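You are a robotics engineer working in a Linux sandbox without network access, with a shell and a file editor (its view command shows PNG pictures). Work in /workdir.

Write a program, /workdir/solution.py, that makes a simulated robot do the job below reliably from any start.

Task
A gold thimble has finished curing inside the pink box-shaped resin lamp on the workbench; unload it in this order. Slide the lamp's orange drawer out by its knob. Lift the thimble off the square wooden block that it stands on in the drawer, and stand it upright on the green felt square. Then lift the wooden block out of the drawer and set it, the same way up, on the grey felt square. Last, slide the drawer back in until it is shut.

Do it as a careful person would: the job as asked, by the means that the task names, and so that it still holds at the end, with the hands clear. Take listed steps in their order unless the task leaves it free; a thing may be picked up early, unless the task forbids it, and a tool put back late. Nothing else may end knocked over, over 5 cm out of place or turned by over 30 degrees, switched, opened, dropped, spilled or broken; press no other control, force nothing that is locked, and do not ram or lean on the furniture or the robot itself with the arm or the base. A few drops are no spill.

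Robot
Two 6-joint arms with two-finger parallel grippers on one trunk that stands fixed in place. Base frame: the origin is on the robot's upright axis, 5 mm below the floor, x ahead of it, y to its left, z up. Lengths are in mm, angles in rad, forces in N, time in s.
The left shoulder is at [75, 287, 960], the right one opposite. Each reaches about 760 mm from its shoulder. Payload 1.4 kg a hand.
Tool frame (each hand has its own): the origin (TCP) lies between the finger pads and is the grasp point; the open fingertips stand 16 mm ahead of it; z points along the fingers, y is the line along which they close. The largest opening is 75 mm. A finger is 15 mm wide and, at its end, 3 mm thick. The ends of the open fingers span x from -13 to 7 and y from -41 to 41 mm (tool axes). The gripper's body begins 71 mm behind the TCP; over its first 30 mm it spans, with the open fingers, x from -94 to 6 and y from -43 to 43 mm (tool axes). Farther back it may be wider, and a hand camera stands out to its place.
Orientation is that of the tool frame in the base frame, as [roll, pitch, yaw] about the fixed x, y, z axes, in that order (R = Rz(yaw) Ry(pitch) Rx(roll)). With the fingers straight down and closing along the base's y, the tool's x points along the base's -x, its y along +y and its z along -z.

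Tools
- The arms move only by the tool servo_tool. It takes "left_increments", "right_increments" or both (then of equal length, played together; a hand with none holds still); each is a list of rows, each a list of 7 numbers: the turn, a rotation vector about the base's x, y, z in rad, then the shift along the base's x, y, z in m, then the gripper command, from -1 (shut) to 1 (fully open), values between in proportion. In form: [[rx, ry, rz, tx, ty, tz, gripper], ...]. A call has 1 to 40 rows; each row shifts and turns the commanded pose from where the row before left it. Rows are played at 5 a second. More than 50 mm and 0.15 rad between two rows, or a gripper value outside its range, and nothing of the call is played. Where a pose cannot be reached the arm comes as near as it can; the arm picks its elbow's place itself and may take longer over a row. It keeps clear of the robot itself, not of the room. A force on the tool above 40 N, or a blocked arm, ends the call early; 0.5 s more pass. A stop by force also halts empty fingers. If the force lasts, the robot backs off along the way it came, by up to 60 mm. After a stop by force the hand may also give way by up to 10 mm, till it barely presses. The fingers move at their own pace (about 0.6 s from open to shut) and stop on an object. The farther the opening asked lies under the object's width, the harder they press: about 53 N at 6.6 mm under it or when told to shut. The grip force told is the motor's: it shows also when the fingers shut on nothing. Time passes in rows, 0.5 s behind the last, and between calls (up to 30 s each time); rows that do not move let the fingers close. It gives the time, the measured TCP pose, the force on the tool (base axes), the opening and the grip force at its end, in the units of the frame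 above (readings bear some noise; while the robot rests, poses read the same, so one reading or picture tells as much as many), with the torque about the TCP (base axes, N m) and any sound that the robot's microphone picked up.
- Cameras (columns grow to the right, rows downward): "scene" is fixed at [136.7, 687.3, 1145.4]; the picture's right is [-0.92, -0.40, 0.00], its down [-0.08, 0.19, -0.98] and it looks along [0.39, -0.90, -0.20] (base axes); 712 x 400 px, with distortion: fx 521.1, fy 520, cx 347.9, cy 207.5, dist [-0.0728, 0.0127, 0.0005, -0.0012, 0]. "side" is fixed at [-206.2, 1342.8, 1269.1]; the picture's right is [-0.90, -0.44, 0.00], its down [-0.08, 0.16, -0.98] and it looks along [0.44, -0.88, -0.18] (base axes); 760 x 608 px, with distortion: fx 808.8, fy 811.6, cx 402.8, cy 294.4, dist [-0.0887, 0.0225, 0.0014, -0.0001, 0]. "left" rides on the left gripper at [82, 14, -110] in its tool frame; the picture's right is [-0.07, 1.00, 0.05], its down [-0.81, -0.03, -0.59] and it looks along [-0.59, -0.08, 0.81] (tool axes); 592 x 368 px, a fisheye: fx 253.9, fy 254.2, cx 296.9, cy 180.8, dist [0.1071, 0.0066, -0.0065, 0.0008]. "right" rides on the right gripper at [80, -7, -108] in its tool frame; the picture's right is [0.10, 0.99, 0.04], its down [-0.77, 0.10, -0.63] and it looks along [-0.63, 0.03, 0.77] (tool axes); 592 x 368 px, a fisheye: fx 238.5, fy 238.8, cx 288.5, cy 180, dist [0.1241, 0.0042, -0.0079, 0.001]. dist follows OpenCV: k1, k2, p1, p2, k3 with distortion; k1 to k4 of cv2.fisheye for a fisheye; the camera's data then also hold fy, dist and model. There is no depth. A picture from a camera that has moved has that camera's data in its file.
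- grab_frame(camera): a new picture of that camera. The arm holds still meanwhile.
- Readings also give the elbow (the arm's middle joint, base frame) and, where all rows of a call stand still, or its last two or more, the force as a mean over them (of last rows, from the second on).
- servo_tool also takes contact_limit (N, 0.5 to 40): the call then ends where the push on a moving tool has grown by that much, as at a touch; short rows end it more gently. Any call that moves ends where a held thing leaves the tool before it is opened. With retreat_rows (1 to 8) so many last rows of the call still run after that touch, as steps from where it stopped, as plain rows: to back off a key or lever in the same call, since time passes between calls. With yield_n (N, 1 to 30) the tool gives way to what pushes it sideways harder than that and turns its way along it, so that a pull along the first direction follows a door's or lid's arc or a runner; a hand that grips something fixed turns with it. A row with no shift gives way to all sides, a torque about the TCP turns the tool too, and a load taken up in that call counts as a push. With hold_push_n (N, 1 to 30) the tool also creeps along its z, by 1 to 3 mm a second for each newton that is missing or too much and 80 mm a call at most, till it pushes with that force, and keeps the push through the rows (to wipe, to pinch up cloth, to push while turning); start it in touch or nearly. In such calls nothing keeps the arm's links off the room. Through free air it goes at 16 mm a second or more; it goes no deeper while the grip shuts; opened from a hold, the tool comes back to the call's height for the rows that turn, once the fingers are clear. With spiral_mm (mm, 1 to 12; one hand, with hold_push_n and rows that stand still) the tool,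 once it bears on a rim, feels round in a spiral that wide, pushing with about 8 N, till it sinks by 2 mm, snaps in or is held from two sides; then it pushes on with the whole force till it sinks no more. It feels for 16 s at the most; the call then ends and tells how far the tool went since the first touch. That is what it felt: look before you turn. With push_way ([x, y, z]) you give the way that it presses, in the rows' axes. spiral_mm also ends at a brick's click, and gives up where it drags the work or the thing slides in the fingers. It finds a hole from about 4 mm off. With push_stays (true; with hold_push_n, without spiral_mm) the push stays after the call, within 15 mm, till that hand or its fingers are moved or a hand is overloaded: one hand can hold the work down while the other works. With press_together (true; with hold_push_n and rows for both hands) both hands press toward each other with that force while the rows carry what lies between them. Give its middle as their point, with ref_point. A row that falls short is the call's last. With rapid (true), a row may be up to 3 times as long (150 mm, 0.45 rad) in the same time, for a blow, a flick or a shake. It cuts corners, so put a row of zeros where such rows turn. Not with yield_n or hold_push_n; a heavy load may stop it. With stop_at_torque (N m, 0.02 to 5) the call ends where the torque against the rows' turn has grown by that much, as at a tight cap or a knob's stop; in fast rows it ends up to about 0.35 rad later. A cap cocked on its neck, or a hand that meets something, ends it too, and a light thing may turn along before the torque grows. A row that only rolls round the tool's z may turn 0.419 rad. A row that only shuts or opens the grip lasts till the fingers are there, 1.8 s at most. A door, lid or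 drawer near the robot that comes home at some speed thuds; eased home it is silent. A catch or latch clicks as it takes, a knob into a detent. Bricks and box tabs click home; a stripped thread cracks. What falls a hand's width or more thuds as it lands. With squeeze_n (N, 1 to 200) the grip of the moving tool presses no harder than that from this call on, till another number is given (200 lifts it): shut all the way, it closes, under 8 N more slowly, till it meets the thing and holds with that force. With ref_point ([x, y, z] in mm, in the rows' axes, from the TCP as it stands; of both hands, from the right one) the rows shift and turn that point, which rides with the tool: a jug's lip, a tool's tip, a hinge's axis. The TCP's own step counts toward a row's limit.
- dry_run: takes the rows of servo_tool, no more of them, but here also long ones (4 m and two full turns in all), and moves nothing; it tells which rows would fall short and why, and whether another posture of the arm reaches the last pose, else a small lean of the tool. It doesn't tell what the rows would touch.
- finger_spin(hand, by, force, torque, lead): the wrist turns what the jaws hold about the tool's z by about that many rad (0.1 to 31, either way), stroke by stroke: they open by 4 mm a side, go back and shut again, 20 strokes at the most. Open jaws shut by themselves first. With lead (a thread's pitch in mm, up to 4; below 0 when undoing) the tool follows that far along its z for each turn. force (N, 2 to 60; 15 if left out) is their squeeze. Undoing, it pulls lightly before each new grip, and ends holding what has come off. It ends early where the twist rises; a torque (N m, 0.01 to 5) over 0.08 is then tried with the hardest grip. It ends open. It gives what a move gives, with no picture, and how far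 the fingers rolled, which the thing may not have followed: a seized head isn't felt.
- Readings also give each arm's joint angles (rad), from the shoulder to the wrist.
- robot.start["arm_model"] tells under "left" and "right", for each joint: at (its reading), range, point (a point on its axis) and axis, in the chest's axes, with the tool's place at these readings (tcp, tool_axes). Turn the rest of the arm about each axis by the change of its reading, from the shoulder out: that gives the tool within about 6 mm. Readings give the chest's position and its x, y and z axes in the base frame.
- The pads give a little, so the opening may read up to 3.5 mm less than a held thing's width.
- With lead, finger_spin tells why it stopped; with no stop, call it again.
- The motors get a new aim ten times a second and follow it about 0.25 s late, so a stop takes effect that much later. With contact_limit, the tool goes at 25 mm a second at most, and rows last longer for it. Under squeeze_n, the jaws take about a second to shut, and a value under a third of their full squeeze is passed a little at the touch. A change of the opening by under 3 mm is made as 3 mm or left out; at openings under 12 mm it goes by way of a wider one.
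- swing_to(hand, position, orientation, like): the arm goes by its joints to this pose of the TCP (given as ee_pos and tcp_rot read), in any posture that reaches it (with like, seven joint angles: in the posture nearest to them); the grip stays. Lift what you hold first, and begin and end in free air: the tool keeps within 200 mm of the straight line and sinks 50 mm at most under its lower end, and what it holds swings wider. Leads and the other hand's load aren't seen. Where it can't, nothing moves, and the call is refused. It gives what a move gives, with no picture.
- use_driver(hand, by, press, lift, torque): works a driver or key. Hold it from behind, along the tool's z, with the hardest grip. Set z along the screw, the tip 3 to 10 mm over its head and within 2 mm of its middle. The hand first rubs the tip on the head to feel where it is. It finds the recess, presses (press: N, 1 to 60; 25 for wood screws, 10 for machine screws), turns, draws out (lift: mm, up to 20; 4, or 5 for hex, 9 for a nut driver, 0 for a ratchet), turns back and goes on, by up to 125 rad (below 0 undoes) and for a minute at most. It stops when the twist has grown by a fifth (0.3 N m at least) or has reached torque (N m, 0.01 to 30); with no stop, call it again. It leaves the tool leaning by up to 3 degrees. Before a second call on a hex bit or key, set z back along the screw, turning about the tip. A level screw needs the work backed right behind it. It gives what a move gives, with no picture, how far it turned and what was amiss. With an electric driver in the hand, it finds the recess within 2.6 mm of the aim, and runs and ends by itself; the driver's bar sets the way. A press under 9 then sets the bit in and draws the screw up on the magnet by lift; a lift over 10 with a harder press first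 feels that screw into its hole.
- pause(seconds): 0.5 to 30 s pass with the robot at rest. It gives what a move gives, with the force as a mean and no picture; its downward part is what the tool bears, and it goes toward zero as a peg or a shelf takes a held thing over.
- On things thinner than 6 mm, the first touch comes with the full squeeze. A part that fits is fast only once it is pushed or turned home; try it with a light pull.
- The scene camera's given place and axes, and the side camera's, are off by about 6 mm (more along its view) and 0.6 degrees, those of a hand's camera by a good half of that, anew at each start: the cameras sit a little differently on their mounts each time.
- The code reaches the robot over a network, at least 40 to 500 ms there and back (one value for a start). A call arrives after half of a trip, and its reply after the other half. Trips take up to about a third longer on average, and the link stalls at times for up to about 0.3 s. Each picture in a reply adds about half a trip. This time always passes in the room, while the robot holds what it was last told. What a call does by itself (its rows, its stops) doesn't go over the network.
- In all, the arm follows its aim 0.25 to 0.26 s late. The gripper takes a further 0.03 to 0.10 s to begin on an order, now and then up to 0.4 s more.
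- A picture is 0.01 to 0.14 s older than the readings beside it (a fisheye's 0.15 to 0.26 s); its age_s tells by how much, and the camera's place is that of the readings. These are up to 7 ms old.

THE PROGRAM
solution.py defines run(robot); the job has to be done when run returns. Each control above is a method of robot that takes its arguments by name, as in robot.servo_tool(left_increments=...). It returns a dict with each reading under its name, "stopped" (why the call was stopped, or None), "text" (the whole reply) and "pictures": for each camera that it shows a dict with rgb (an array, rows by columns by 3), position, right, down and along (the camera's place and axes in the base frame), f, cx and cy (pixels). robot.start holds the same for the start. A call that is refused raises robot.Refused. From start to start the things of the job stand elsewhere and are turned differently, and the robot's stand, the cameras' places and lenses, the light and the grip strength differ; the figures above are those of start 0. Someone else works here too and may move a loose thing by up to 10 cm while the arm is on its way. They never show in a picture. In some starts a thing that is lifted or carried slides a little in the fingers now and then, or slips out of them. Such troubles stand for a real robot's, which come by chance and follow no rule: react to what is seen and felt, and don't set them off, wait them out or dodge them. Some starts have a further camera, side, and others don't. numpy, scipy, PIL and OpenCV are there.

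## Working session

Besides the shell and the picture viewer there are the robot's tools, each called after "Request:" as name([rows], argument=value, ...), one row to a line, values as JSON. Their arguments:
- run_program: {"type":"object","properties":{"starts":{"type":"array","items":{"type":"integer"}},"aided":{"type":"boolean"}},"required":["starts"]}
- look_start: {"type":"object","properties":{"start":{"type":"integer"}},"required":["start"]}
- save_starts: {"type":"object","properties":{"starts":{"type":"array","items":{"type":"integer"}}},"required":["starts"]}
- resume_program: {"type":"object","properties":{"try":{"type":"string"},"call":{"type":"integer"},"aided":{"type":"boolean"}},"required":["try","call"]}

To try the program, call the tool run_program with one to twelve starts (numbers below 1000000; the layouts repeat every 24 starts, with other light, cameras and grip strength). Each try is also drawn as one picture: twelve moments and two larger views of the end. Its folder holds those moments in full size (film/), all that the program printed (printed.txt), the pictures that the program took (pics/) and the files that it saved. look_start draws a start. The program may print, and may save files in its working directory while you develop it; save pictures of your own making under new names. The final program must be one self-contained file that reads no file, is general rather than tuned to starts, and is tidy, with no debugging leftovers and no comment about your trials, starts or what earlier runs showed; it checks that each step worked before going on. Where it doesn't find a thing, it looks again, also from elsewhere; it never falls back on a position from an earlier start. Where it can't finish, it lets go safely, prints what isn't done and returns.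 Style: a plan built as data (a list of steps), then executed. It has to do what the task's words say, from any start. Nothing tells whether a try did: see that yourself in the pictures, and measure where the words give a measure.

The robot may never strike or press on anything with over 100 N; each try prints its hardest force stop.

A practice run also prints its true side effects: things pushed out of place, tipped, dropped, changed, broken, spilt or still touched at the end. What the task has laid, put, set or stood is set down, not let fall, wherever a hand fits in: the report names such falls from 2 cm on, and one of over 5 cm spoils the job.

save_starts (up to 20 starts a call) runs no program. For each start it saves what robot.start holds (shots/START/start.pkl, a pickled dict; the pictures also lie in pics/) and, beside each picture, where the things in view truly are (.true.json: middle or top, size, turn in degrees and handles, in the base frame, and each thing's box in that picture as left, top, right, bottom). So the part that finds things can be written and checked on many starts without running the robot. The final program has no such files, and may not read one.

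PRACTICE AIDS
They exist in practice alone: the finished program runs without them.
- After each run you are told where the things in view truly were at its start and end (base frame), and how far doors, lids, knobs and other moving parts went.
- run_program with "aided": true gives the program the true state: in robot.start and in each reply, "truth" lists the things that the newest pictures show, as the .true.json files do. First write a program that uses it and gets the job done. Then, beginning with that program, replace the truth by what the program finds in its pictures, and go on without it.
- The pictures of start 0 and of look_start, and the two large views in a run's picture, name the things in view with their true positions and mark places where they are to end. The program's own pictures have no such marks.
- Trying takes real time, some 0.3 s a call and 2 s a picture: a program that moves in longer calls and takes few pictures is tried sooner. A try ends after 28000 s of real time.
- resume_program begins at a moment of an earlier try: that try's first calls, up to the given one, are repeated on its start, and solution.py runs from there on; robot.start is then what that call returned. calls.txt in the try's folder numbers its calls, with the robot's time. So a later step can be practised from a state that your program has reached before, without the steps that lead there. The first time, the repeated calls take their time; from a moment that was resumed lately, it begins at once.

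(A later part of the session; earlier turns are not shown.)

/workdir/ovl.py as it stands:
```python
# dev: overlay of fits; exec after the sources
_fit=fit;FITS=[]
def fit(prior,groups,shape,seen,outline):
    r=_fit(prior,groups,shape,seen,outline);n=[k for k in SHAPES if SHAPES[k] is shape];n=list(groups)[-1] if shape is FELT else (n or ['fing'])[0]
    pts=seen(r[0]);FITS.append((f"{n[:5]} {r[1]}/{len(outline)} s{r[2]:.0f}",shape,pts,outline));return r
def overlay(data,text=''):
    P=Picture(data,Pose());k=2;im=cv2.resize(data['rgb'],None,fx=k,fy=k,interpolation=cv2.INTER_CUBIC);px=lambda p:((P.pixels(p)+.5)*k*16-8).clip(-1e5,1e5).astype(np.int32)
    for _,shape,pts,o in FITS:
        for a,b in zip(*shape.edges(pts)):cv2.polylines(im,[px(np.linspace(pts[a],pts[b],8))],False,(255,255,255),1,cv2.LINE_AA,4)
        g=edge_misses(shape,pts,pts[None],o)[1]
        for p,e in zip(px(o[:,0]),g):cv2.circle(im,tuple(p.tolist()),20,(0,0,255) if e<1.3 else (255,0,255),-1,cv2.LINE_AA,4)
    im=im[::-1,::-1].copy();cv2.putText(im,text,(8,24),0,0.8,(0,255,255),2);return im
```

```bash
cd /workdir && cat src/50_plan.py src/15_shapes.py
```

```text
# ---------------------------------------------------------------- choosing hand poses

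FELTS = {"thimble": "green felt", "block": "grey felt"}
# For each thing: the opening to come with, the grip in N, and the widths at which the fingers may stop on it.
GRIPS = {
    "thimble": dict(opening=40, squeeze=20, widths=(7, 25)),
    "block": dict(opening=WIDE_OPEN, squeeze=30, widths=(43, 56)),
    "knob": dict(opening=40, squeeze=35, widths=(16, 25)),
}
HALF_OUT, JUST_OUT, FULLY_OUT = 50, 88, 100
ALOFT = 82    # height over the bench at which a carried thing clears the drawer's front
# Boxes to keep out of, each with the frame that it is given in, and the points that have to keep out of them.
KNOB_ROOM = (KNOB - (6, 32, 14), KNOB + (20, 32, 10))
TIGHT_KNOB_ROOM = (KNOB - (3, 32, 10), KNOB + (20, 10, 10))
LEFT_OF_LAMP, RIGHT_OF_LAMP = ([-45, 170, 0], [200, 400, 150]), ([-10, -400, 0], [200, -125, 70])
SOLIDS = [("lamp", HOUSING), ("lamp", LEFT_OF_LAMP), ("lamp", RIGHT_OF_LAMP), ("bench", BENCH),
          ("drawer", FRONT_PLATE), ("drawer", TRAY), ("thimble", ([-9, -9, 0], [9, 9, 23])), ("block", BLOCK)]
HULLS = {"thimble": lathe([(10, 2), (9, 10), (7, 20)], 12),
         "block": np.mgrid[-25:26:10, -25:26:10, 2:25:22].reshape(3, -1).T}
FINGER_BACK = [(-7, 2.6, 15.5), (-40, 11, -22), (-94, 24, -55)]    # its outer edge, from the tip to the root
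FINGER_SKIN = np.vstack([np.mgrid[x:6:7j, 0:y:3j, z:z:1j].reshape(3, -1).T
                         for ends in zip(FINGER_BACK, FINGER_BACK[1:]) for x, y, z in np.linspace(*ends, 7)])
GRIPPER_BODY = np.mgrid[-94:7:20, -43:44:43, -101:-70:30].reshape(3, -1).T
CAMERA_RADIUS = 20
CLUTTER_HEIGHT = 9
EASY_REACH = 600
TOO_COSTLY = 400


def tightness(room):
    return 2 * (6 - room).clip(0) ** 2


class Solids:
    """Boxes to keep clear of: the known things, the fingers' room at the knob, and the bench beside the lamp."""

    def __init__(self, scene, knob=KNOB_ROOM):
        self.boxes = [(name, scene.pose(name).inverse(), *box) for name, box in [*SOLIDS, ("drawer", knob)]]
        self.bench = scene.belief["bench"][0]

    def room(self, points, shifts, apart):
        """For each shift of a set of points, its distance to the nearest solid except those named."""
        nearest = np.full(len(shifts), np.inf)
        for name, inverse, low, high in self.boxes:
            if name not in apart:
                local = inverse @ (shifts[:, None] + points)
                outside = np.maximum(low - local, local - high)
                distances = np.linalg.norm(outside.clip(0), axis=2) + outside.max(2).clip(max=0)
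                nearest = np.minimum(nearest, distances.min(1))
        return nearest

    def crowding(self, arm, pose, opening, apart, shifts=np.zeros((1, 3))):
        """For each shift of a hand, the cost of its fingers, body and camera coming near to other things."""
        finger, camera = FINGER_SKIN + Y * opening / 2, pose @ [arm.camera_place]
        rooms = [self.room(pose @ np.vstack([finger, finger * (1, -1, 1)]), shifts, apart + ["bench"]),
                 self.room(pose @ GRIPPER_BODY, shifts, apart) - 7,
                 self.room(camera, shifts, apart) - CAMERA_RADIUS,
                 (camera + shifts)[:, 2] - self.bench - CLUTTER_HEIGHT - CAMERA_RADIUS]
        return sum(map(tightness, rooms))


def cheapest(options, weigh):
    """The outcome of the best of (cost, ...) options; `weigh` gives an option's further cost and its outcome."""
    least, best = TOO_COSTLY, None
    for cost, *option in sorted(options, key=lambda entry: entry[0]):
        if cost < least:
            further, outcome = weigh(*option)
            if cost + further < least:
                least, best = cost + further, outcome
    if best is None:
        raise Failed("no hand can get there")
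    return best


def strain(scene, arm, *poses):
    """The cost of poses that an arm reaches only at a stretch, or not at all."""
    spare = min(scene.joints_for(arm, pose)[1] for pose in poses)
    return np.interp(spare, (LEAST_TRAVEL, AMPLE_TRAVEL), (TOO_COSTLY, 0))


def bearing(arm, position):
    return heading(position - arm.shoulder)


def fingertips_at(position, axes):
    return Pose(position - axes @ FINGERTIP, axes)


def stand_off(pose, back, up):
    """A hand's pose drawn back and up, without moving along the line on which the fingers close."""
    ahead = unit(np.cross(pose.axes[:, 1], Z))
    return pose.moved(np.cross(ahead, pose.axes[:, 1]) * up - ahead * back)


def plan_opening(scene, names):
    """How far the drawer may stay out without being in the way of these things on their felts."""
    opening = FULLY_OUT
    for name, (low, high) in product(names, (FRONT_PLATE, KNOB_ROOM)):
        ahead, aside, _ = scene.relative(FELTS[name], "lamp").position
        radius = HULLS[name][:, 0].max() - 2
        if abs(aside) < high[1] + radius:
            opening = min(opening, low[0] - ahead - radius)
    return max(opening, JUST_OUT)


def plan_rest(scene, arm):
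    """Where, in the lamp's frame, the steadying hand rests: on the front left of the top, far from the start key."""
    lamp, spot = scene.pose("lamp"), np.array([55, 40, HOUSING[1][2]])
    yaw = min(-28, bearing(arm, lamp @ spot) - heading(lamp.axes[:, 0]))

    def weigh(rest):
        return strain(scene, arm, lamp @ rest, lamp @ rest.moved(Z * 20)), rest

    return cheapest([(pitch, fingertips_at(spot, hand_axes(pitch, yaw))) for pitch in range(42, 88, 3)], weigh)


def knob_holds():
    """Ways to take the knob, rolled away from the steadying hand, as (cost, hand pose in the drawer's frame)."""
    for pitch, roll, yaw in product(range(37, 78, 3), (28, 36, 46), range(-16, 25, 8)):
        axes = turn(Z * yaw * DEG) @ turn(X * roll * DEG) @ hand_axes(pitch, 0)
        yield abs(pitch - 49) + abs(roll - 36) / 3 + abs(yaw), Pose(KNOB - 6 * axes[:, 2], axes)


def plan_knob_grasp(scene, arm, opening, present):
    """The grasp with which to slide the drawer to an opening; the present one, if there is one and it will do."""
    lamp, solids = scene.pose("lamp"), Solids(scene)
    stroke = -np.outer(np.linspace(min(scene.slide, opening) - 3, max(scene.slide, opening), 8), lamp.axes[:, 0])
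    apart = ["drawer"] + [name for name in scene.carrier if scene.carrier[name] == "drawer"]

    def weigh(grasp):
        crowded = solids.crowding(arm, lamp @ grasp, GRIPS["knob"]["opening"], apart, stroke).max()
        return crowded + strain(scene, arm, lamp @ grasp.moved(X * 10)), grasp

    return cheapest([*knob_holds(), *[(-15, present)] * bool(present)], weigh)


def holds(name, thing, straight):
    """Ways to take a thing, as (cost, hand pose), for an arm that comes from this direction."""
    if name == "block":
        facing = heading(thing.axes[:, 0])
        for quarter, skew, short, pitch in product(range(4), (0, 6, 12), (0, 5, 10), range(18, 64, 3)):
            swing = (facing + 90 * quarter - straight + 180) % 360 - 180
            yaw = straight + swing - skew * np.sign(swing)
            tips = thing.position + turn(Z * yaw * DEG) @ (4 - short, 0, 12)
            if abs(swing) < 70:
                yield abs(pitch - 36) + skew + short / 2 + abs(swing) / 10, fingertips_at(tips, hand_axes(pitch, yaw))
    elif not lying(thing):
        for swing, pitch in product(range(-45, 46, 15), range(18, 64, 3)):
            beyond = np.interp(pitch, (33, 54), (-6, 6))
            tips = thing.position + turn(Z * (straight + swing) * DEG) @ (beyond, 0, 4.5)
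            yield abs(pitch - 45) + abs(swing) / 5, fingertips_at(tips, hand_axes(pitch, straight + swing))
    else:
        for sense, roll, pitch in product((1, -1), (0, -16, 16), range(-36, 57, 4)):
            axes = turn(thing.axes[:, 2] * roll * DEG) @ hand_axes(pitch, heading(sense * thing.axes[:, 2]))
            depth = (7 - 6.5 * abs(np.sin(pitch * DEG))) / np.cos(pitch * DEG)
            over_rim = 8.5 + 4.5 * axes[:, 2] @ thing.axes[:, 2]    # held by its narrow end, it is squeezed out
            too_flat = abs(pitch + sense * LYING_TILT - 8) - 42
            cost = too_flat if too_flat < 30 else 60 + abs(pitch - 30) / 4
            yield cost + abs(roll), Pose(thing @ (Z * over_rim) + axes[:, 2] * (depth - FINGERTIP[2]), axes)


def plan_grasp(scene, name):
    """The arm and its grasp, in the thing's frame, with which a thing can be taken to its felt."""
    thing, target, solids = scene.pose(name), scene.pose(FELTS[name]).position, Solids(scene)
    apart = [name] + ["block"] * bool(thing.position[2] > scene.pose("block").position[2] + 20)

    def weigh(arm, grasp):
        crowded = solids.crowding(arm, grasp, GRIPS[name]["opening"], apart)[0]
        return crowded + strain(scene, arm, grasp, grasp.moved(Z * 40)), (arm, thing.inverse() @ grasp)

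    def remoteness(arm):
        distance = np.linalg.norm(target - arm.shoulder)
        above = fingertips_at(target + Z * 30, hand_axes(52, bearing(arm, target)))
        return distance / 20 + max(0, distance - EASY_REACH) + strain(scene, arm, above)

    arms = {arm: remoteness(arm) for arm in scene.arms.values()}
    return cheapest([(cost + arms[arm], arm, grasp) for arm in arms
                     for cost, grasp in holds(name, thing, bearing(arm, thing.position))], weigh)


def plan_set_down(scene, arm, name, opening, may_swing):
    """The hand's pose that stands the held thing as near to its felt's middle as the drawer allows.

    A thimble that was taken lying and cannot be turned upright is laid down so that the next grasp can do it.
    """
    top, solids, tight = scene.pose(FELTS[name]) @ (Z * PATCH[1][2]), Solids(scene), Solids(scene, TIGHT_KNOB_ROOM)
    grasp = scene.relative(arm.name, name)
    straight = bearing(arm, top) - heading(np.cross(grasp.axes[:, 1], Z))
    shifts = lathe([(radius, 0) for radius in range(0, 31, 3)], 16)[15:]

    def weigh(swing, lean):
        axes = turn(Z * (straight + swing) * DEG) @ turn(grasp.axes[:, 1] * lean * DEG)
        stand = Pose(top + Z * 9 * abs(np.sin(lean * DEG)) - 10 * axes[:, 2] * (X + Y), axes)
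        strained = strain(scene, arm, stand @ grasp, stand.moved(Z * 30) @ grasp)
        if strained == TOO_COSTLY:
            return strained, None
        costs = (np.linalg.norm(shifts, axis=1) + tight.crowding(arm, stand @ grasp, opening, [name], shifts)
                 + tightness(solids.room(stand @ HULLS[name], shifts, [name, "bench"])))
        still_to_do = (100 + 40 * axes[:, 2] @ unit(top - arm.shoulder)) * (abs(lean) == LYING_TILT)
        return strained + costs.min() + still_to_do, stand.moved(shifts[costs.argmin()]) @ grasp

    leans = [*range(-30, 31, 5), LYING_TILT, -LYING_TILT] if name == "thimble" else [0, 5, 10]
    present = (heading(np.cross(scene.pose(arm.name).axes[:, 1], Z)) - bearing(arm, top) + 180) % 360 - 180
    return cheapest([(abs(swing) / 10 + (swing / 30) ** 2 + abs(lean), swing, lean)
                     for swing, lean in product(range(-135, 136, 15) if may_swing else [present], leans)], weigh)


def plan_route(scene, arm, name, goal):
    """Hand poses that take the held thing up to a goal no higher than need be: round the drawer's front, or over it.

    Where there is little room at the goal, they end above it.
    """
    start, solids, lamp = scene.pose(arm.name), Solids(scene), scene.pose("lamp")
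    held = scene.relative(name, arm.name)

    def height(pose):
        return (pose @ held @ SHAPES[name].points)[:, 2].min() - solids.bench

    def aloft(pose):
        return pose.moved(Z * (ALOFT - height(pose)))

    def clear(pose):
        return (solids.room(pose @ held @ HULLS[name], np.zeros((1, 3)), [name])[0] > 11
                and solids.crowding(arm, pose, arm.read("grip_width"), [name])[0] < 10)

    routes = [[goal]]
    if height(start) < FRONT_PLATE[1][2]:
        outward, backward = lamp.axes[:, 1] * np.sign((lamp.inverse() @ goal.position)[1]), -lamp.axes[:, 0]
        routes += [[start.moved(outward * aside + backward * back) for back in backs] + [goal.moved(off)]
                   for off, aside, backs in product((outward * 8, (outward + backward) * 10),
                                                    (118, 130, 110), ((8,), (8, 70), (8, 130)))]
    routes += [[aloft(start), aloft(start.toward(goal, share)), goal] for share in (0.6, 0.8)]
    return next((route for route in routes if all(map(clear, path([start, *route], 12)[1:]))),
                [aloft(start), aloft(goal)])


# ---------------------------------------------------------------- shapes (mm)

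class Shape:
    """Convex parts whose outlines bound a colour region; the last `holes` of them lie outside it."""

    def __init__(self, *parts, holes=0):
        self.points = np.vstack(parts)
        self.parts = np.split(np.arange(len(self.points)), np.cumsum([len(part) for part in parts])[:-1])
        self.senses = [1] * (len(parts) - holes) + [-1] * holes

    def edges(self, seen):
        """Start and end indices of the outline's edges, for the points as a camera sees them."""
        loops = [part[silhouette(seen[part])][::sense] for part, sense in zip(self.parts, self.senses)]
        return np.concatenate(loops), np.concatenate([np.roll(loop, -1) for loop in loops])


# The lamp's frame lies on the bench under the shut drawer's knob, x into the lamp, y to the left.
# The drawer's frame slides with the knob. Every other thing's frame is the middle of its foot.
KNOB = np.array([1.4, 0, 34.3])
NEST = np.array([76, 0, 13.0])
NEST_RIM_WIDTH = 65
FRONT_PLATE = ([21.5, -71.2, 8.2], [23.7, 71.2, 58.4])
HOUSING = ([25, -91, 0], [187, 91, 90])
BLOCK = ([-25, -25, 0], [25, 25, 24])
TRAY = ([22, -72, 7], [160, 72, 13])
PATCH = ([-39, -39, 0], [39, 39, 6])
BENCH = ([250, -500, -50], [850, 500, 0])
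LYING_TILT = 99    # degrees from upright, of the tapered thimble on its side
FINGERTIP = np.array([6.0, 0, 16])
FINGER_OUTLINE = np.array([[-34.1, 0, -21.6], [-6.7, 0, 14.8], [4.9, 0, 16], [5.8, 2.6, 16],
                           [6.3, 7.3, -12.2], [6.3, 14.3, -29]])
BLOCK_EDGES = np.array([np.linspace(a, b, 11)[1::2] for a, b in combinations(corners(*BLOCK), 2)
                        if (a != b).sum() == 1])
BLOCK_INSIDE = np.mgrid[-20:21:20, -20:21:20, 4:21:16].reshape(3, -1).T
ARC = np.c_[np.cos(np.arange(-75, 76, 25) * DEG), np.sin(np.arange(-75, 76, 25) * DEG)]
FELT = Shape(corners([-39, -39, 0], [39, 39, 4]), corners([-39, -39, 3.9], [39, 39, 4]))
SHAPES = {
    "drawer": Shape(corners(*FRONT_PLATE), lathe(ARC * (11.1, 6.2))[:, [2, 0, 1]] + KNOB,
                    lathe([(6.5, 18), (6.5, 20)])[:, [2, 0, 1]] + KNOB, holes=2),
    "lamp": Shape(corners([26.4, 22.5, 67.9], [26.5, 57.8, 82.9])),
    "green felt": FELT,
    "grey felt": FELT,
    "thimble": Shape(lathe([(9.3, 0), (9.5, 1.5), (6.9, 18.5), (4.5, 20.8), (1.5, 22.4)])),
    "block": Shape(corners(*BLOCK)),
}


def fingers(opening):
    sides = [(FINGER_OUTLINE + Y * opening / 2) * (1, side, 1) for side in (1, -1)]
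    return Shape(*[line[i:i + 2] for line in sides for i in range(len(line) - 1)])
```

```bash
cd /workdir && cat src/10_base.py src/20_picture.py
```

```text
"""Unload the resin lamp: drawer out, thimble onto the green felt, block onto the grey felt, drawer shut.

The hands' cameras guide every move: one Kalman filter lays models of the things on their outlines in the pictures,
and so learns both where the things are and how far each hand is off its readings. The lamp stands loose, so the left
hand steadies it while the right one works the drawer. The steps are listed in PLAN, at the end of this file.
"""

from functools import cached_property
from itertools import combinations, product

import cv2
import numpy as np
from scipy.ndimage import gaussian_filter1d, map_coordinates
from scipy.spatial.transform import Rotation

X, Y, Z = np.eye(3)
DEG = np.pi / 180


class Failed(Exception):
    """A step did not come about."""


# ---------------------------------------------------------------- geometry

def turn(vector):
    """Rotation matrix of a rotation vector."""
    return cv2.Rodrigues(np.asarray(vector, float))[0]


def turn_between(start, end):
    """Rotation vector, in base axes, that leads from one orientation to another."""
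    return Rotation.from_matrix(end @ start.T).as_rotvec()


def unit(vectors):
    return vectors / (np.linalg.norm(vectors, axis=-1, keepdims=True) + 1e-12)


def heading(vector):
    return np.arctan2(vector[1], vector[0]) / DEG


def hand_axes(pitch, yaw):
    """Tool axes with the fingers raised by pitch from straight down, pointing along yaw (degrees)."""
    return turn(Z * yaw * DEG) @ turn(-Y * pitch * DEG) @ np.diag([-1.0, 1.0, -1.0])


class Pose:
    """A frame; `@` chains it with another frame or applies it to points."""

    def __init__(self, position=(0, 0, 0), axes=np.eye(3)):
        self.position, self.axes = np.asarray(position, float), axes

    def __matmul__(self, other):
        if isinstance(other, Pose):
            return Pose(self @ other.position, self.axes @ other.axes)
        return np.asarray(other) @ self.axes.T + self.position

    def inverse(self):
        return Pose(-self.position @ self.axes, self.axes.T)

    def moved(self, shift):
        return Pose(self.position + shift, self.axes)

    def toward(self, other, share):
        return Pose(self.position + share * (other.position - self.position),
                    turn(share * turn_between(self.axes, other.axes)) @ self.axes)


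def lying(pose):
    return pose.axes[2, 2] < 0.7


def path(poses, stride):
    """Poses on the straight lines through these, at most `stride` mm (or stride / 300 rad) apart."""
    steps = poses[:1]
    for start, end in zip(poses, poses[1:]):
        length = max(np.linalg.norm(end.position - start.position),
                     300 * np.linalg.norm(turn_between(start.axes, end.axes)))
        steps += [start.toward(end, share) for share in np.linspace(0, 1, int(length / stride) + 2)[1:]]
    return steps


def corners(low, high):
    return np.array([[x, y, z] for x in (low[0], high[0]) for y in (low[1], high[1])
                     for z in (low[2], high[2])], float)


def lathe(profile, count=20):
    """Points of a body that is round about z, from (radius, height) pairs."""
    angles = np.arange(count) * 2 * np.pi / count
    return np.vstack([np.c_[r * np.cos(angles), r * np.sin(angles), np.full(count, h)] for r, h in profile])


def silhouette(points):
    """Indices of the points, given in a camera's axes, that go round a convex body's outline."""
    ahead = unit(unit(points).sum(0))
    side = unit(np.cross(ahead, Y))
    flat = points @ np.c_[side, np.cross(ahead, side)] / np.maximum(points @ ahead, 1)[:, None]
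    return cv2.convexHull((flat * 1000).astype(np.float32), clockwise=True, returnPoints=False)[:, 0]


# ---------------------------------------------------------------- pictures

def grown(mask, by):
    kernel = cv2.getStructuringElement(cv2.MORPH_ELLIPSE, (2 * by + 1, 2 * by + 1))
    return cv2.dilate(mask.view(np.uint8), kernel).view(bool)


def closed(mask, by):
    return ~grown(~grown(mask, by), by)


def regions(mask, least, most=12):
    """The largest connected parts of a mask."""
    _, labels, stats, _ = cv2.connectedComponentsWithStats(mask.view(np.uint8), connectivity=4)
    areas = stats[1:, cv2.CC_STAT_AREA]
    return [labels == i + 1 for i in np.argsort(-areas)[:most] if areas[i] >= least]


def octant(along):
    """Which of eight directions, over half a turn, a line in a picture runs in."""
    return (np.arctan2(along[..., 1], along[..., 0]) * 8 / np.pi).round().astype(int) % 8


class Picture:
    """A frame of a hand's fisheye camera. It gives outlines: rays to edge points with their outward ways."""

    def __init__(self, data, tool):
        axes = Rotation.from_matrix(np.array([data["right"], data["down"], data["along"]], float).T).as_matrix()
        self.mount = tool.inverse() @ Pose(data["position"], axes)
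        self.lens = np.array([[data["f"], 0, data["cx"]], [0, data["fy"], data["cy"]], [0, 0, 1]], float)
        self.dist = np.array(data["dist"], float)
        self.rgb = cv2.GaussianBlur(np.asarray(data["rgb"], np.float32), (0, 0), 0.7)
        self.light = self.rgb.mean(2)
        hues = -np.diff(np.log(self.rgb + 6), axis=2)
        lit = hues[self.light >= np.median(self.light) / 2 + 10]
        white = np.median(lit[abs(lit[:, 1] - np.percentile(lit[:, 1], 12)) < 0.08], 0)
        self.red, self.yellow = red, yellow = np.moveaxis(hues - white, 2, 0)
        self.wood = (self.light > 40) & (abs(red - 0.17) < 0.15) & (abs(yellow - 0.45) < 0.28)
        wood_red, wood_yellow, self.bright = np.median(np.dstack([red, yellow, self.light])[self.wood], 0)
        self.dark = (self.light < 0.5 * self.bright) & (abs(red - 0.08) < 0.3) & (abs(yellow - 0.15) < 0.35)
        self.orange = closed((red > 0.38) & (yellow > 0.1) & (red + yellow > 0.75), 2)
        rich = (yellow > wood_yellow + 0.26) & (red > -0.1) & (red < 0.45)
        warm = red > 0.03 + wood_red / 2 + 0.085 * yellow
        self.gold, self.lemon = rich & warm, rich & ~warm
        self.add_mirroring_gold(rich)

    def add_mirroring_gold(self, rich):
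        """On the felt's yellow dot the gold takes on the dot's hue, but stays duller."""
        glow = self.rgb[..., 1] - self.rgb[..., 2]
        for region in regions(rich, 100):
            if self.lemon[region].mean() > 0.3:
                dull = region & (self.gold | (glow < 0.72 * np.percentile(glow[region & self.lemon], 75)))
                self.gold |= closed(~closed(~dull, 2), 7) & region

    def pixels(self, points):
        """Pixels of points that are given in the camera's axes."""
        off = np.hypot(points[:, 0], points[:, 1]) + 1e-9
        angle = np.arctan2(off, points[:, 2])
        radius = angle * np.polyval(np.r_[self.dist[::-1], 1], np.minimum(angle, 1.4) ** 2)
        return points[:, :2] * (radius / off)[:, None] @ self.lens[:2, :2] + self.lens[:2, 2]

    def rays(self, pixels):
        """Unit rays, in the camera's axes, through pixels."""
        flat = cv2.fisheye.undistortPoints(pixels.reshape(-1, 1, 2), self.lens, self.dist).reshape(-1, 2)
        return unit(np.c_[flat, np.ones(len(flat))])

    def covered(self, points):
        """Mask of what a convex body, given in the camera's axes, covers."""
        mask = np.zeros(self.light.shape, np.uint8)
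        loop = points[silhouette(points)]
        rim = np.vstack([loop + share * (np.roll(loop, 1, 0) - loop) for share in (0, 0.25, 0.5, 0.75)])
        if rim[:, 2].min() > 0:
            cv2.fillConvexPoly(mask, cv2.convexHull(self.pixels(rim).round().astype(np.int32)), 1)
        return mask.view(bool)

    def outline(self, mask, hidden, holes=False, channels=(0, 1, 2)):
        """Sub-pixel outline of a region, without the points next to something that may hide it."""
        found = [np.zeros((0, 2, 3))]
        steps = np.arange(-3, 3.01, 0.5)
        mode = cv2.RETR_LIST if holes else cv2.RETR_EXTERNAL
        for contour in cv2.findContours(mask.astype(np.uint8), mode, cv2.CHAIN_APPROX_NONE)[0]:
            if len(contour) < 14:
                continue
            points = gaussian_filter1d(contour[:, 0].astype(float), 1.5, axis=0, mode="wrap")
            along = unit(np.roll(points, -1, 0) - np.roll(points, 1, 0))[::2]
            points, outward = points[::2], np.c_[-along[:, 1], along[:, 0]]
            probes = (points[:, None] + outward[:, None] * steps[:, None]).transpose(2, 0, 1)[::-1]
            colour = np.stack([map_coordinates(self.rgb[..., c], probes, order=1, mode="nearest")
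                               for c in channels], -1)
            change = colour[:, -1] - colour[:, 0]
            slope = np.maximum(np.einsum("psc,pc->ps", np.diff(colour, axis=1), unit(change)), 0) ** 3
            shift = slope @ (steps[1:] - 0.25) / (slope.sum(1) + 1e-9)
            keep = (np.sqrt((change ** 2).mean(1)) > 8) & (abs(shift) < 2.2)
            keep &= (points > 3).all(1) & (points + 4 < mask.shape[::-1]).all(1)
            keep &= map_coordinates(hidden.view(np.uint8), probes[:, :, -1], order=0, mode="nearest") == 0
            points = points + outward * shift[:, None]
            rays = self.rays(points)
            found.append(np.stack([rays, unit(self.rays(points + outward) - rays)], 1)[keep])
        return np.vstack(found)

    @cached_property
    def creases(self):
        """For eight directions, how plainly an edge runs that way through each pixel, from 0 to 1."""
        down, right = np.gradient(cv2.GaussianBlur(np.log(self.rgb + 10), (0, 0), 0.8), axis=(0, 1))
        slopes = np.array([np.sqrt(((down * np.cos(angle) - right * np.sin(angle)) ** 2).mean(2))
                           for angle in np.arange(8) * np.pi / 8])
        excess = (slopes - np.roll(slopes, 4, 0)).clip(0)
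        return excess / (excess + 0.03)

    def block_scores(self, positions, axes):
        """For poses of the block in the camera's axes, how plainly its edges show around wooden faces."""
        points = positions[:, None] + np.vstack([BLOCK_EDGES.reshape(-1, 3), BLOCK_INSIDE]) @ axes.transpose(0, 2, 1)
        pixels = self.pixels(points.reshape(-1, 3)).reshape(len(points), -1, 2)
        framed = pixels.clip(0, np.array(self.light.shape[::-1]) - 1)
        columns, rows = np.moveaxis(framed.round().astype(int), 2, 0)
        directions = octant(np.gradient(pixels[:, :60].reshape(-1, 12, 5, 2), axis=2).reshape(-1, 60, 2))
        edges, hidden = (rows[:, :60], columns[:, :60]), grown(self.orange | self.dark, 2)
        strengths = np.where(hidden[edges], 0.2, self.creases[(directions, *edges)]).reshape(-1, 12, 5).mean(2)
        eye, middles = -np.einsum("nc,nca->na", positions, axes), BLOCK_EDGES.mean(1)
        facing = ((eye[:, None] - middles) * np.round(middles - middles.mean(0)) > 0).any(2)
        wooden = (self.wood | self.gold | self.orange)[rows[:, 60:], columns[:, 60:]].mean(1)
        return (strengths * facing).sum(1) / facing.sum(1).clip(1) * wooden * (framed == pixels).all((1, 2))

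    def best_rim(self, points):
        """How plainly a convex body's outline shows at best near its place, and the shift in pixels to there."""
        loop = self.pixels(points[silhouette(points)])
        way = np.linalg.norm(loop - np.roll(loop, 1, 0), axis=1).cumsum()
        rim = np.array([np.interp(np.arange(36) * way[-1] / 36, way, values, period=way[-1]) for values in loop.T]).T
        shifts = np.mgrid[-13:14, -13:14].reshape(2, -1).T * way[-1] / 180
        columns, rows = (rim + shifts[:, None]).transpose(2, 0, 1)
        directions = np.tile(octant(np.roll(rim, -1, 0) - np.roll(rim, 1, 0)), (len(shifts), 1))
        scores = map_coordinates(self.creases, [directions, rows, columns], order=1).mean(1)
        return scores.max(), shifts[scores.argmax()]

    def stained(self, face):
        """Whether small stains show about the middle of a flat face, whose frame is given in the camera's axes."""
        pixels = self.pixels(face @ np.mgrid[-20:21, -20:21, 0:1].reshape(3, -1).T)
        blue = np.log(map_coordinates(self.rgb[..., 2], pixels.T[::-1], order=1, mode="nearest") + 6).reshape(41, 41)
        spots = cv2.GaussianBlur(blue, (0, 0), 4) - cv2.GaussianBlur(blue, (0, 0), 1.5)
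        return spots[10:-10, 10:-10].max() > 0.027

    def felts(self, name, hidden):
        """Outlines that may be the green or the grey felt: a coloured dot ringed by that cloth."""
        if name == "green felt":
            dots, cloth, dimmest = self.lemon, (self.red < -0.15) & (self.yellow > 0.1), 0.2
        else:
            dots = (self.red > 0.45) & (self.yellow < -0.12)
            cloth, dimmest = (abs(self.red) < 0.2) & (abs(self.yellow) < 0.17), 0.42
        for dot in regions(dots, 30):
            ring = grown(dot, 4) & ~grown(dot, 2)
            if cloth[ring].mean() < 0.4:
                continue
            level = np.median(self.light[ring & cloth])
            whole = cloth & (self.light > 0.55 * level) & (self.light < 1.5 * level) | grown(dot, 2)
            for region in regions(whole, 40):
                if level > dimmest * self.bright and region[dot].any():
                    yield self.outline(region, hidden | self.dark | self.gold | self.orange)

    def displays(self, near):
        """Outlines that may be the lamp's display: a cyan digit on black."""
        digit = (self.red < -0.2) & (self.yellow < 0.02) & (self.light > 0.6 * self.bright)
        whole = (self.light < 0.55 * self.bright) & (self.red + self.yellow < -0.12) | grown(digit, 2)
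        for region in regions(whole & near, 60, 3):
            if 0.02 < digit[region].mean() < 0.4:
                yield self.outline(region, self.dark)

    def drawers(self):
        """Outlines that may be the drawer's orange front, which a finger may cut in two."""
        for region in regions(self.orange, 200, 4):
            joined = [part for part in regions(self.orange, 60) if (part & grown(region, 25)).any()]
            yield self.outline(np.any(joined, 0), self.dark, holes=True)
```

```bash
cd /workdir && cat build.sh; echo ----; head -c 600 lie_head.py; echo; echo ----; cat lie1.py; echo ----; ls; cat dev*.py | head -120; grep -n "left the tool" runs/057_start12015/calls.txt; sed -n 1,3p runs/057_start12015/calls.txt; ls runs | grep -E "4821|1034"
```

```text
#!/bin/sh
cd /workdir
if [ "$1" = dev ]; then cat src/*.py ovl.py dev.py $2 > solution.py; else cat src/*.py > solution.py; fi
python -m py_compile solution.py && wc -l solution.py
----

ARM_MODEL={'left': {'at': [0.71017, 0.18431, 0.0, 1.44635, 1.50727, 1.56486, 0.70721], 'range': [[-2.58309, 3.01942], [-1.53589, 2.05949], [0.0, 0.0], [0.03491, 3.05433], [-1.53589, 1.53589], [0.03491, 3.10669], [-2.05949, 2.05949]], 'point': [[60.0, 300.0, -40.9], [75.1, 286.9, 0.0], [75.1, 286.9, 0.0], [111.9, 255.4, 259.5], [300.0, 93.6, 304.7], [330.2, 67.7, 230.9], [300.2, 93.2, 195.4]], 'axis': [[0.0, 0.0, -1.0], [0.6519, 0.7583, 0.0], [0.0, 0.0, 0.0], [0.6519, 0.7583, 0.0], [0.6519, 0.7583, 0.0], [0.7583, -0.6519, 0.0036], [0.0011, 0.0068, 1.0]], 'slides': [False, False, False, False, 
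----
# resumed after the thimble's slip: regrasp with the true state printed (dev only)
_close=Job.close_on
def close_on(J,arm,name):
    S=J.scene
    if name=='thimble':
        def say(w):
            o=S.robot.grab_frame(camera=arm.name);t=TR['thimble'];h=J.hand(arm);p=S.pose(name)
            print('  CLOSE',w,'tip in thimble',p.inverse()@(h@FINGERTIP),'tip over bench %.1f'%((h@FINGERTIP)[2]-S.belief['bench'][0]),'w',arm.read('grip_width'),'true',t['centre'],t['tilt'],t['turn'] if 'turn' in t else '')
        say('before')
        try:_close(J,arm,name)
        finally:say('after')
    else:_close(J,arm,name)
Job.close_on=close_on
def _run(robot):
    robot.start=dict(robot.start,arm_model=ARM_MODEL,**CHEST)
    robot.start['pictures']={n:robot.grab_frame(camera=n)['pictures'][n] for n in ('left','right')}
    print(TR.get('thimble'))
    J=Job(robot);S=J.scene
    S.belief=S.belief.reset('slide',102,5)
    J.survey('drawer','green felt','grey felt')
    S.put('thimble','bench',Pose(np.r_[TR['thimble']['centre']]),1);S.lost.add('thimble')
    for k in range(3):
        if succeeds(robot,'t',Job.transfer,J,'thimble'):print('DONE');break
        for arm in (J.right,J.left):succeeds(robot,'clear',J.withdraw,arm,True)
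----
__pycache__
a1.py
a2.py
a3.py
a4.py
a5.py
a6.py
a7.py
a8.py
bd.pkl
bd.py
bt.py
bt2.py
build.sh
cal.py
cam.py
cl.py
cl2.py
col.py
data.py
dev.py
drop.py
drop2.py
drop3.py
drop4.py
drop5.py
drop6.py
ds.py
ds2.py
e1.py
ed.py
ends.py
ev.sh
exp2.py
explib.py
f.sh
fc.py
fm.py
fr.py
g.sh
gm.py
gold1.py
h.sh
i.sh
k1.py
k2.py
k3.py
kin.py
lag.py
lag2.py
lag3.py
lag4.pkl
lag4.py
lag5.py
lie1.py
lie2.py
lie3.py
lie4.py
lie_head.py
ly.py
m.png
m2.png
marks.py
mk.py
mm.py
mont.py
off1.py
old
ov
ovl.py
pale.py
pb.py
pics
plantest.py
pnp.pkl
po.py
po2.py
po3.py
po4.py
po5.py
pt2.py
pt3.py
pt4.py
pt5.py
pt6.py
pt7.py
pt7b.py
pt8.py
pt9.py
q1.py
q2.py
q3.py
reach.py
replay.py
rp2.py
rt.py
rt2.py
runs
sc.py
sg.py
sh2.py
shots
show.py
shp.py
sl.py
solution.py
src
src_012
src_015
src_019
src_022
src_023
src_025
src_030
src_033
src_035
src_040
src_041
src_043
src_045
src_049
src_057
src_try
st.py
start0
summ.py
t1.py
tr.py
v.sh
zoom.py

# ---- dev harness: logs every call, prints estimates against the truth
import pickle,traceback,sys
np.set_printoptions(linewidth=250,suppress=True,precision=1)
REPLAY=0;CALLS=[];LOOKS=[];TR={}
class Spy:
    def __init__(s,r):s.r=r;s.start=r.start;s.Refused=r.Refused
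    def servo_tool(s,**k):
        o=s.r.servo_tool(**k);CALLS.append(('servo',k,{a:b for a,b in o.items() if a!='pictures'}))
        ex={a:b for a,b in o.items() if a not in s.start and 'allow a turn' not in a and 'mean force' not in a and 'stops so' not in a}
        if ex or o['stopped']:print('   !!',o['stopped'],{a:b for a,b in ex.items() if 'stopped' not in a})
        return o
    def grab_frame(s,**k):
        o=s.r.grab_frame(**k);CALLS.append(('grab',k,dict(o)))
        for t in o.get('truth',[]):TR[t['name']]=t
        return o
_look=Scene.look
def look(S,arm,*a,**k):
    FITS.clear();h0=S.pose(arm.name).inverse();b={n:h0@S.pose(n).position for n in SHAPES};GS.clear();V=_look(S,arm,*a,**k);seen=V.sighted;CAMS.append((V.camera(S.belief).position,V.camera(S.belief).axes,{n:(S.pose(n).position,S.pose(n).axes) for n in list(SHAPES)+["bench"]},dict(S.carrier),S.belief["thimble size"]));h=S.pose(arm.name).inverse();o=CALLS[-1][2];T={t['name']:t for t in o.get('truth',[])}
    LOOKS.append((arm.name,o['pictures'][arm.name],[(f[0],f[1].parts,f[1].senses,f[2],f[3]) for f in FITS]))
    print(f'  L{len(LOOKS)-1}',arm.name[0],'|',', '.join(f[0] for f in FITS),*GS,'| jump',*[f"{n[:5]} {np.linalg.norm(h@S.pose(n).position-b[n]):.1f}" for n in sorted(seen)],'| slide %.1f'%S.slide,'lamp',S.belief['lamp'])
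    tr=T.get('resin lamp tray')
    if tr:
        u=-unit(np.array(tr['axis']));print('       true slide',tr['now'],'lamp',(np.array(tr['handles'][0])+u*tr['now']),'%.1f'%heading(u),*[f"{n[-5:]} {T[n]['centre'][:2]} z{T[n]['foot_top_z'][0]-TR.setdefault('z',tr['handles'][0][2]-35):.0f} t{T[n]['tilt']}" for n in('thimble','printing block') if n in T])
    for n in('thimble','block'):
        t=T.get(n if n=='thimble' else 'printing block')
        if S.carrier[n]!='drawer' and (n in seen or S.carrier[n]==arm.name):
            p=S.pose(n);print('       est',n,S.carrier[n],p.position-Z*S.belief['bench'],'tilt %.0f'%(np.arccos(min(1,p.axes[2,2]))/DEG),'true',t and (t['centre'][:2],t['foot_top_z'][0]-TR['z'],t['tilt']))
    return V
GS=[];CAMS=[];_bg=View.block_guess
def bg(V,*a):
    r=_bg(V,*a);GS.append("B%.2f"%r[0]);return r
View.block_guess=bg
_gs=View.guesses
def gs(V,*a):
    r=_gs(V,*a);i=np.argmax([g[0] for g in r]);print("    guess",a[0],i,"%.2f up %.2f"%(r[i][0],r[0][0]),r[i][1] and r[i][1].position-Z*V.scene.belief["bench"]);return r
View.guesses=gs
Scene.look=look
_move=Arm.move
def move(A,goals,*a,**k):
    r=_move(A,goals,*a,**k);g=A.chain.pose(goals[-1]);p=A.pose()
    print('  go',A.name[0],'t%.0f'%A.readings['time'],g.position.round(),'pitch %.0f yaw %.0f'%(np.arccos(-g.axes[2,2])/DEG,heading(g.axes[:,2])),'err',p.position-g.position,turn_between(g.axes,p.axes)/DEG,'F',A.read('ft_force'),'w',A.read('grip_width'));return r
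Arm.move=move
_press=Arm.press
def press(A,f,*a,**k):
    p=A.pose();r=_press(A,f,*a,**k);print('  press',A.name[0],f,'moved',A.pose().position-p.position,turn_between(p.axes,A.pose().axes)/DEG,'F',A.read('ft_force'));return r
Arm.press=press
_grip=Arm.grip
def grip(A,*a,**k):
    p=A.pose();r=_grip(A,*a,**k);print('  grip',A.name[0],a,r,A.read('finger_force'),'moved',A.pose().position-p.position);return r
Arm.grip=grip
_run=run
def run(robot):
    out=sys.stdout
    if not REPLAY:sys.stdout=open('dev.txt','w')
    try:_run(Spy(robot))
    except Exception:print('EXC',[(f.name,f.lineno) for f in traceback.extract_tb(sys.exc_info()[2])][2:],sys.exc_info()[1])
    finally:
        if not REPLAY:pickle.dump((CALLS,LOOKS,dict(robot.start,cams=CAMS)),open('log.pkl','wb'));sys.stdout.close();sys.stdout=out
1 2.6 s servo_tool
2 3.0 s grab_frame
3 6.2 s servo_tool
026_start1034
027_start1034
041_start4821
042_start4821
```

```bash
cd /workdir && cat src/30_arm.py
```

```text
# ---------------------------------------------------------------- arms

FRICTION_LAG = np.array([4, 3, 2, 6, 6, 3]) * 1e-3      # rad by which a moving joint trails its command
LAG_BY_REACH = np.array([0, 16, 10, 0, 0, 0]) * 1e-6    # more of that for each mm that the arm reaches out
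STIFFNESS = np.array([80, 80, 80, 10, 10, 10]) * 1e3    # N mm per rad
MOST_LEAD = 0.68                                        # rad, over all joints, by which a command may press
STRAIGHTEST_ELBOW = 0.38                                # rad
AMPLE_TRAVEL, LEAST_TRAVEL = 0.14, 0.04                 # rad left to each joint
WIDE_OPEN = 75


class Chain:
    """Kinematics of one arm."""

    def __init__(self, model, chest):
        self.used = [i for i, (low, high) in enumerate(model["range"]) if high > low]
        self.rest, self.limits = np.array(model["at"])[self.used], np.array(model["range"])[self.used].T
        self.points = chest @ np.array(model["point"])[self.used]
        self.axes = unit(np.array(model["axis"])[self.used]) @ chest.axes.T
        self.tool = chest @ Pose(model["tcp"], Rotation.from_matrix(np.array(model["tool_axes"]).T).as_matrix())

    def links(self, joints):
        """The tool's pose, and each joint's place and axis."""
        link, points, axes = Pose(), [], []
        for point, axis, angle in zip(self.points, self.axes, joints - self.rest):
            points.append(link @ point)
            axes.append(link.axes @ axis)
            spin = turn(axis * angle)
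            link = link @ Pose(point - spin @ point, spin)
        return link @ self.tool, np.array(points), np.array(axes)

    def pose(self, joints):
        return self.links(joints)[0]

    def solve(self, goal, joints=(0, 0.8, 1.2, 0.5, 1.57, 0)):
        """Joint angles that come nearest to a pose, and whether they reach it."""
        for _ in range(25):
            tool, points, axes = self.links(joints)
            miss = np.r_[goal.position - tool.position, 200 * turn_between(tool.axes, goal.axes)]
            if np.linalg.norm(miss) < 0.05:
                break
            slopes = np.c_[np.cross(axes, tool.position - points), 200 * axes]
            change = slopes @ np.linalg.solve(slopes.T @ slopes + 25 * np.eye(6), miss)
            joints = np.clip(joints + change * min(1, 0.4 / abs(change).max()), *self.limits)
        return joints, np.linalg.norm(miss) < 0.5


class Arm:
    """One arm as its motors read it. Its command leads the soft joints by their friction and load."""

    def __init__(self, robot, name, readings):
        self.robot, self.name, self.readings = robot, name, readings
        self.side = 1 if name == "left" else -1
        chest = Pose(readings["chest position"], np.array(readings["chest axes"], float).T)
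        self.chain = Chain(readings["arm_model"][name], chest)
        self.shoulder = self.chain.points[0]
        self.command, self.asked_opening, self.resting_joints = self.pose(), WIDE_OPEN, None
        self.camera_place = self.pose().inverse() @ readings["pictures"][name]["position"]
        self.camera_aim = self.pose().axes.T @ readings["pictures"][name]["along"]

    def read(self, what):
        return np.array(self.readings[f"{self.name}_{what}"], float)

    def pose(self):
        return Pose(self.read("ee_pos"), Rotation.from_euler("xyz", self.read("tcp_rot")).as_matrix())

    def joints(self):
        return self.chain.solve(self.pose(), self.read("joint angles")[self.chain.used])[0]

    def play(self, commands, stride=40, **options):
        """Lead the command through these poses."""
        poses = path([self.command] + list(commands), stride)
        grip = 2 * self.asked_opening / WIDE_OPEN - 1
        rows = [np.r_[turn_between(a.axes, b.axes), (b.position - a.position) / 1000, grip].tolist()
                for a, b in zip(poses, poses[1:])]
        for first in range(0, len(rows), 40):
            reply = self.robot.servo_tool(**{f"{self.name}_increments": rows[first:first + 40]}, **options)
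            self.readings.update(reply)
            if reply["stopped"]:
                self.command = self.pose()
                raise Failed(reply["stopped"])
        self.command = poses[-1]

    def move(self, goals, stride):
        """Go through free air, in straight lines at `stride` mm a row, to where the joints read these angles."""
        joints, commands = self.joints(), []
        lag = self.chain.solve(self.command, joints)[0] - joints
        for goal in goals:
            line = path([self.chain.pose(joints), self.chain.pose(goal)], stride)
            for pose, blend in zip(line[1:], np.linspace(joints, goal, len(line))[1:]):
                onward = self.chain.solve(Pose(pose.position, self.chain.pose(blend).axes), blend)[0]
                most = FRICTION_LAG + LAG_BY_REACH * np.linalg.norm((pose.position - self.shoulder)[:2])
                lag, joints = np.clip(lag + 2.5 * (onward - joints), -most, most), onward
                commands.append(self.chain.pose(joints + lag))
        self.resting_joints = None
        self.play(commands)
        if np.linalg.norm(self.pose().position - self.command.position) > 50:
            self.command = self.pose()
            raise Failed(f"the {self.name} hand has stopped short")

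    def trim(self, joints):
        """Correct the reckoned command if a move through free air has ended far from these joint angles."""
        goal, pose = self.chain.pose(joints), self.pose()
        shift, spin = pose.position - goal.position, turn_between(goal.axes, pose.axes)
        if np.linalg.norm(shift) > 5 or np.linalg.norm(spin) > 1.5 * DEG:
            self.command = Pose(self.command.position + shift, turn(spin) @ self.command.axes)

    def press(self, force):
        """Let the fingertips, where they rest, bear on something with this force."""
        if self.resting_joints is None:
            self.resting_joints = self.joints()
        tool, points, axes = self.chain.links(self.resting_joints)
        lead = np.cross(axes, tool @ FINGERTIP - points) @ force / STIFFNESS
        strained = self.resting_joints + lead / max(1, abs(lead).sum() / MOST_LEAD)
        present = self.chain.solve(self.command, self.resting_joints)[0]
        count = int(abs(strained - present).sum() / 0.07) + 2
        self.play(map(self.chain.pose, np.linspace(present, strained, count)[1:]))

    def grip(self, opening, **options):
        self.asked_opening = min(opening, WIDE_OPEN)
        self.play([self.command] * 5, **options)
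```

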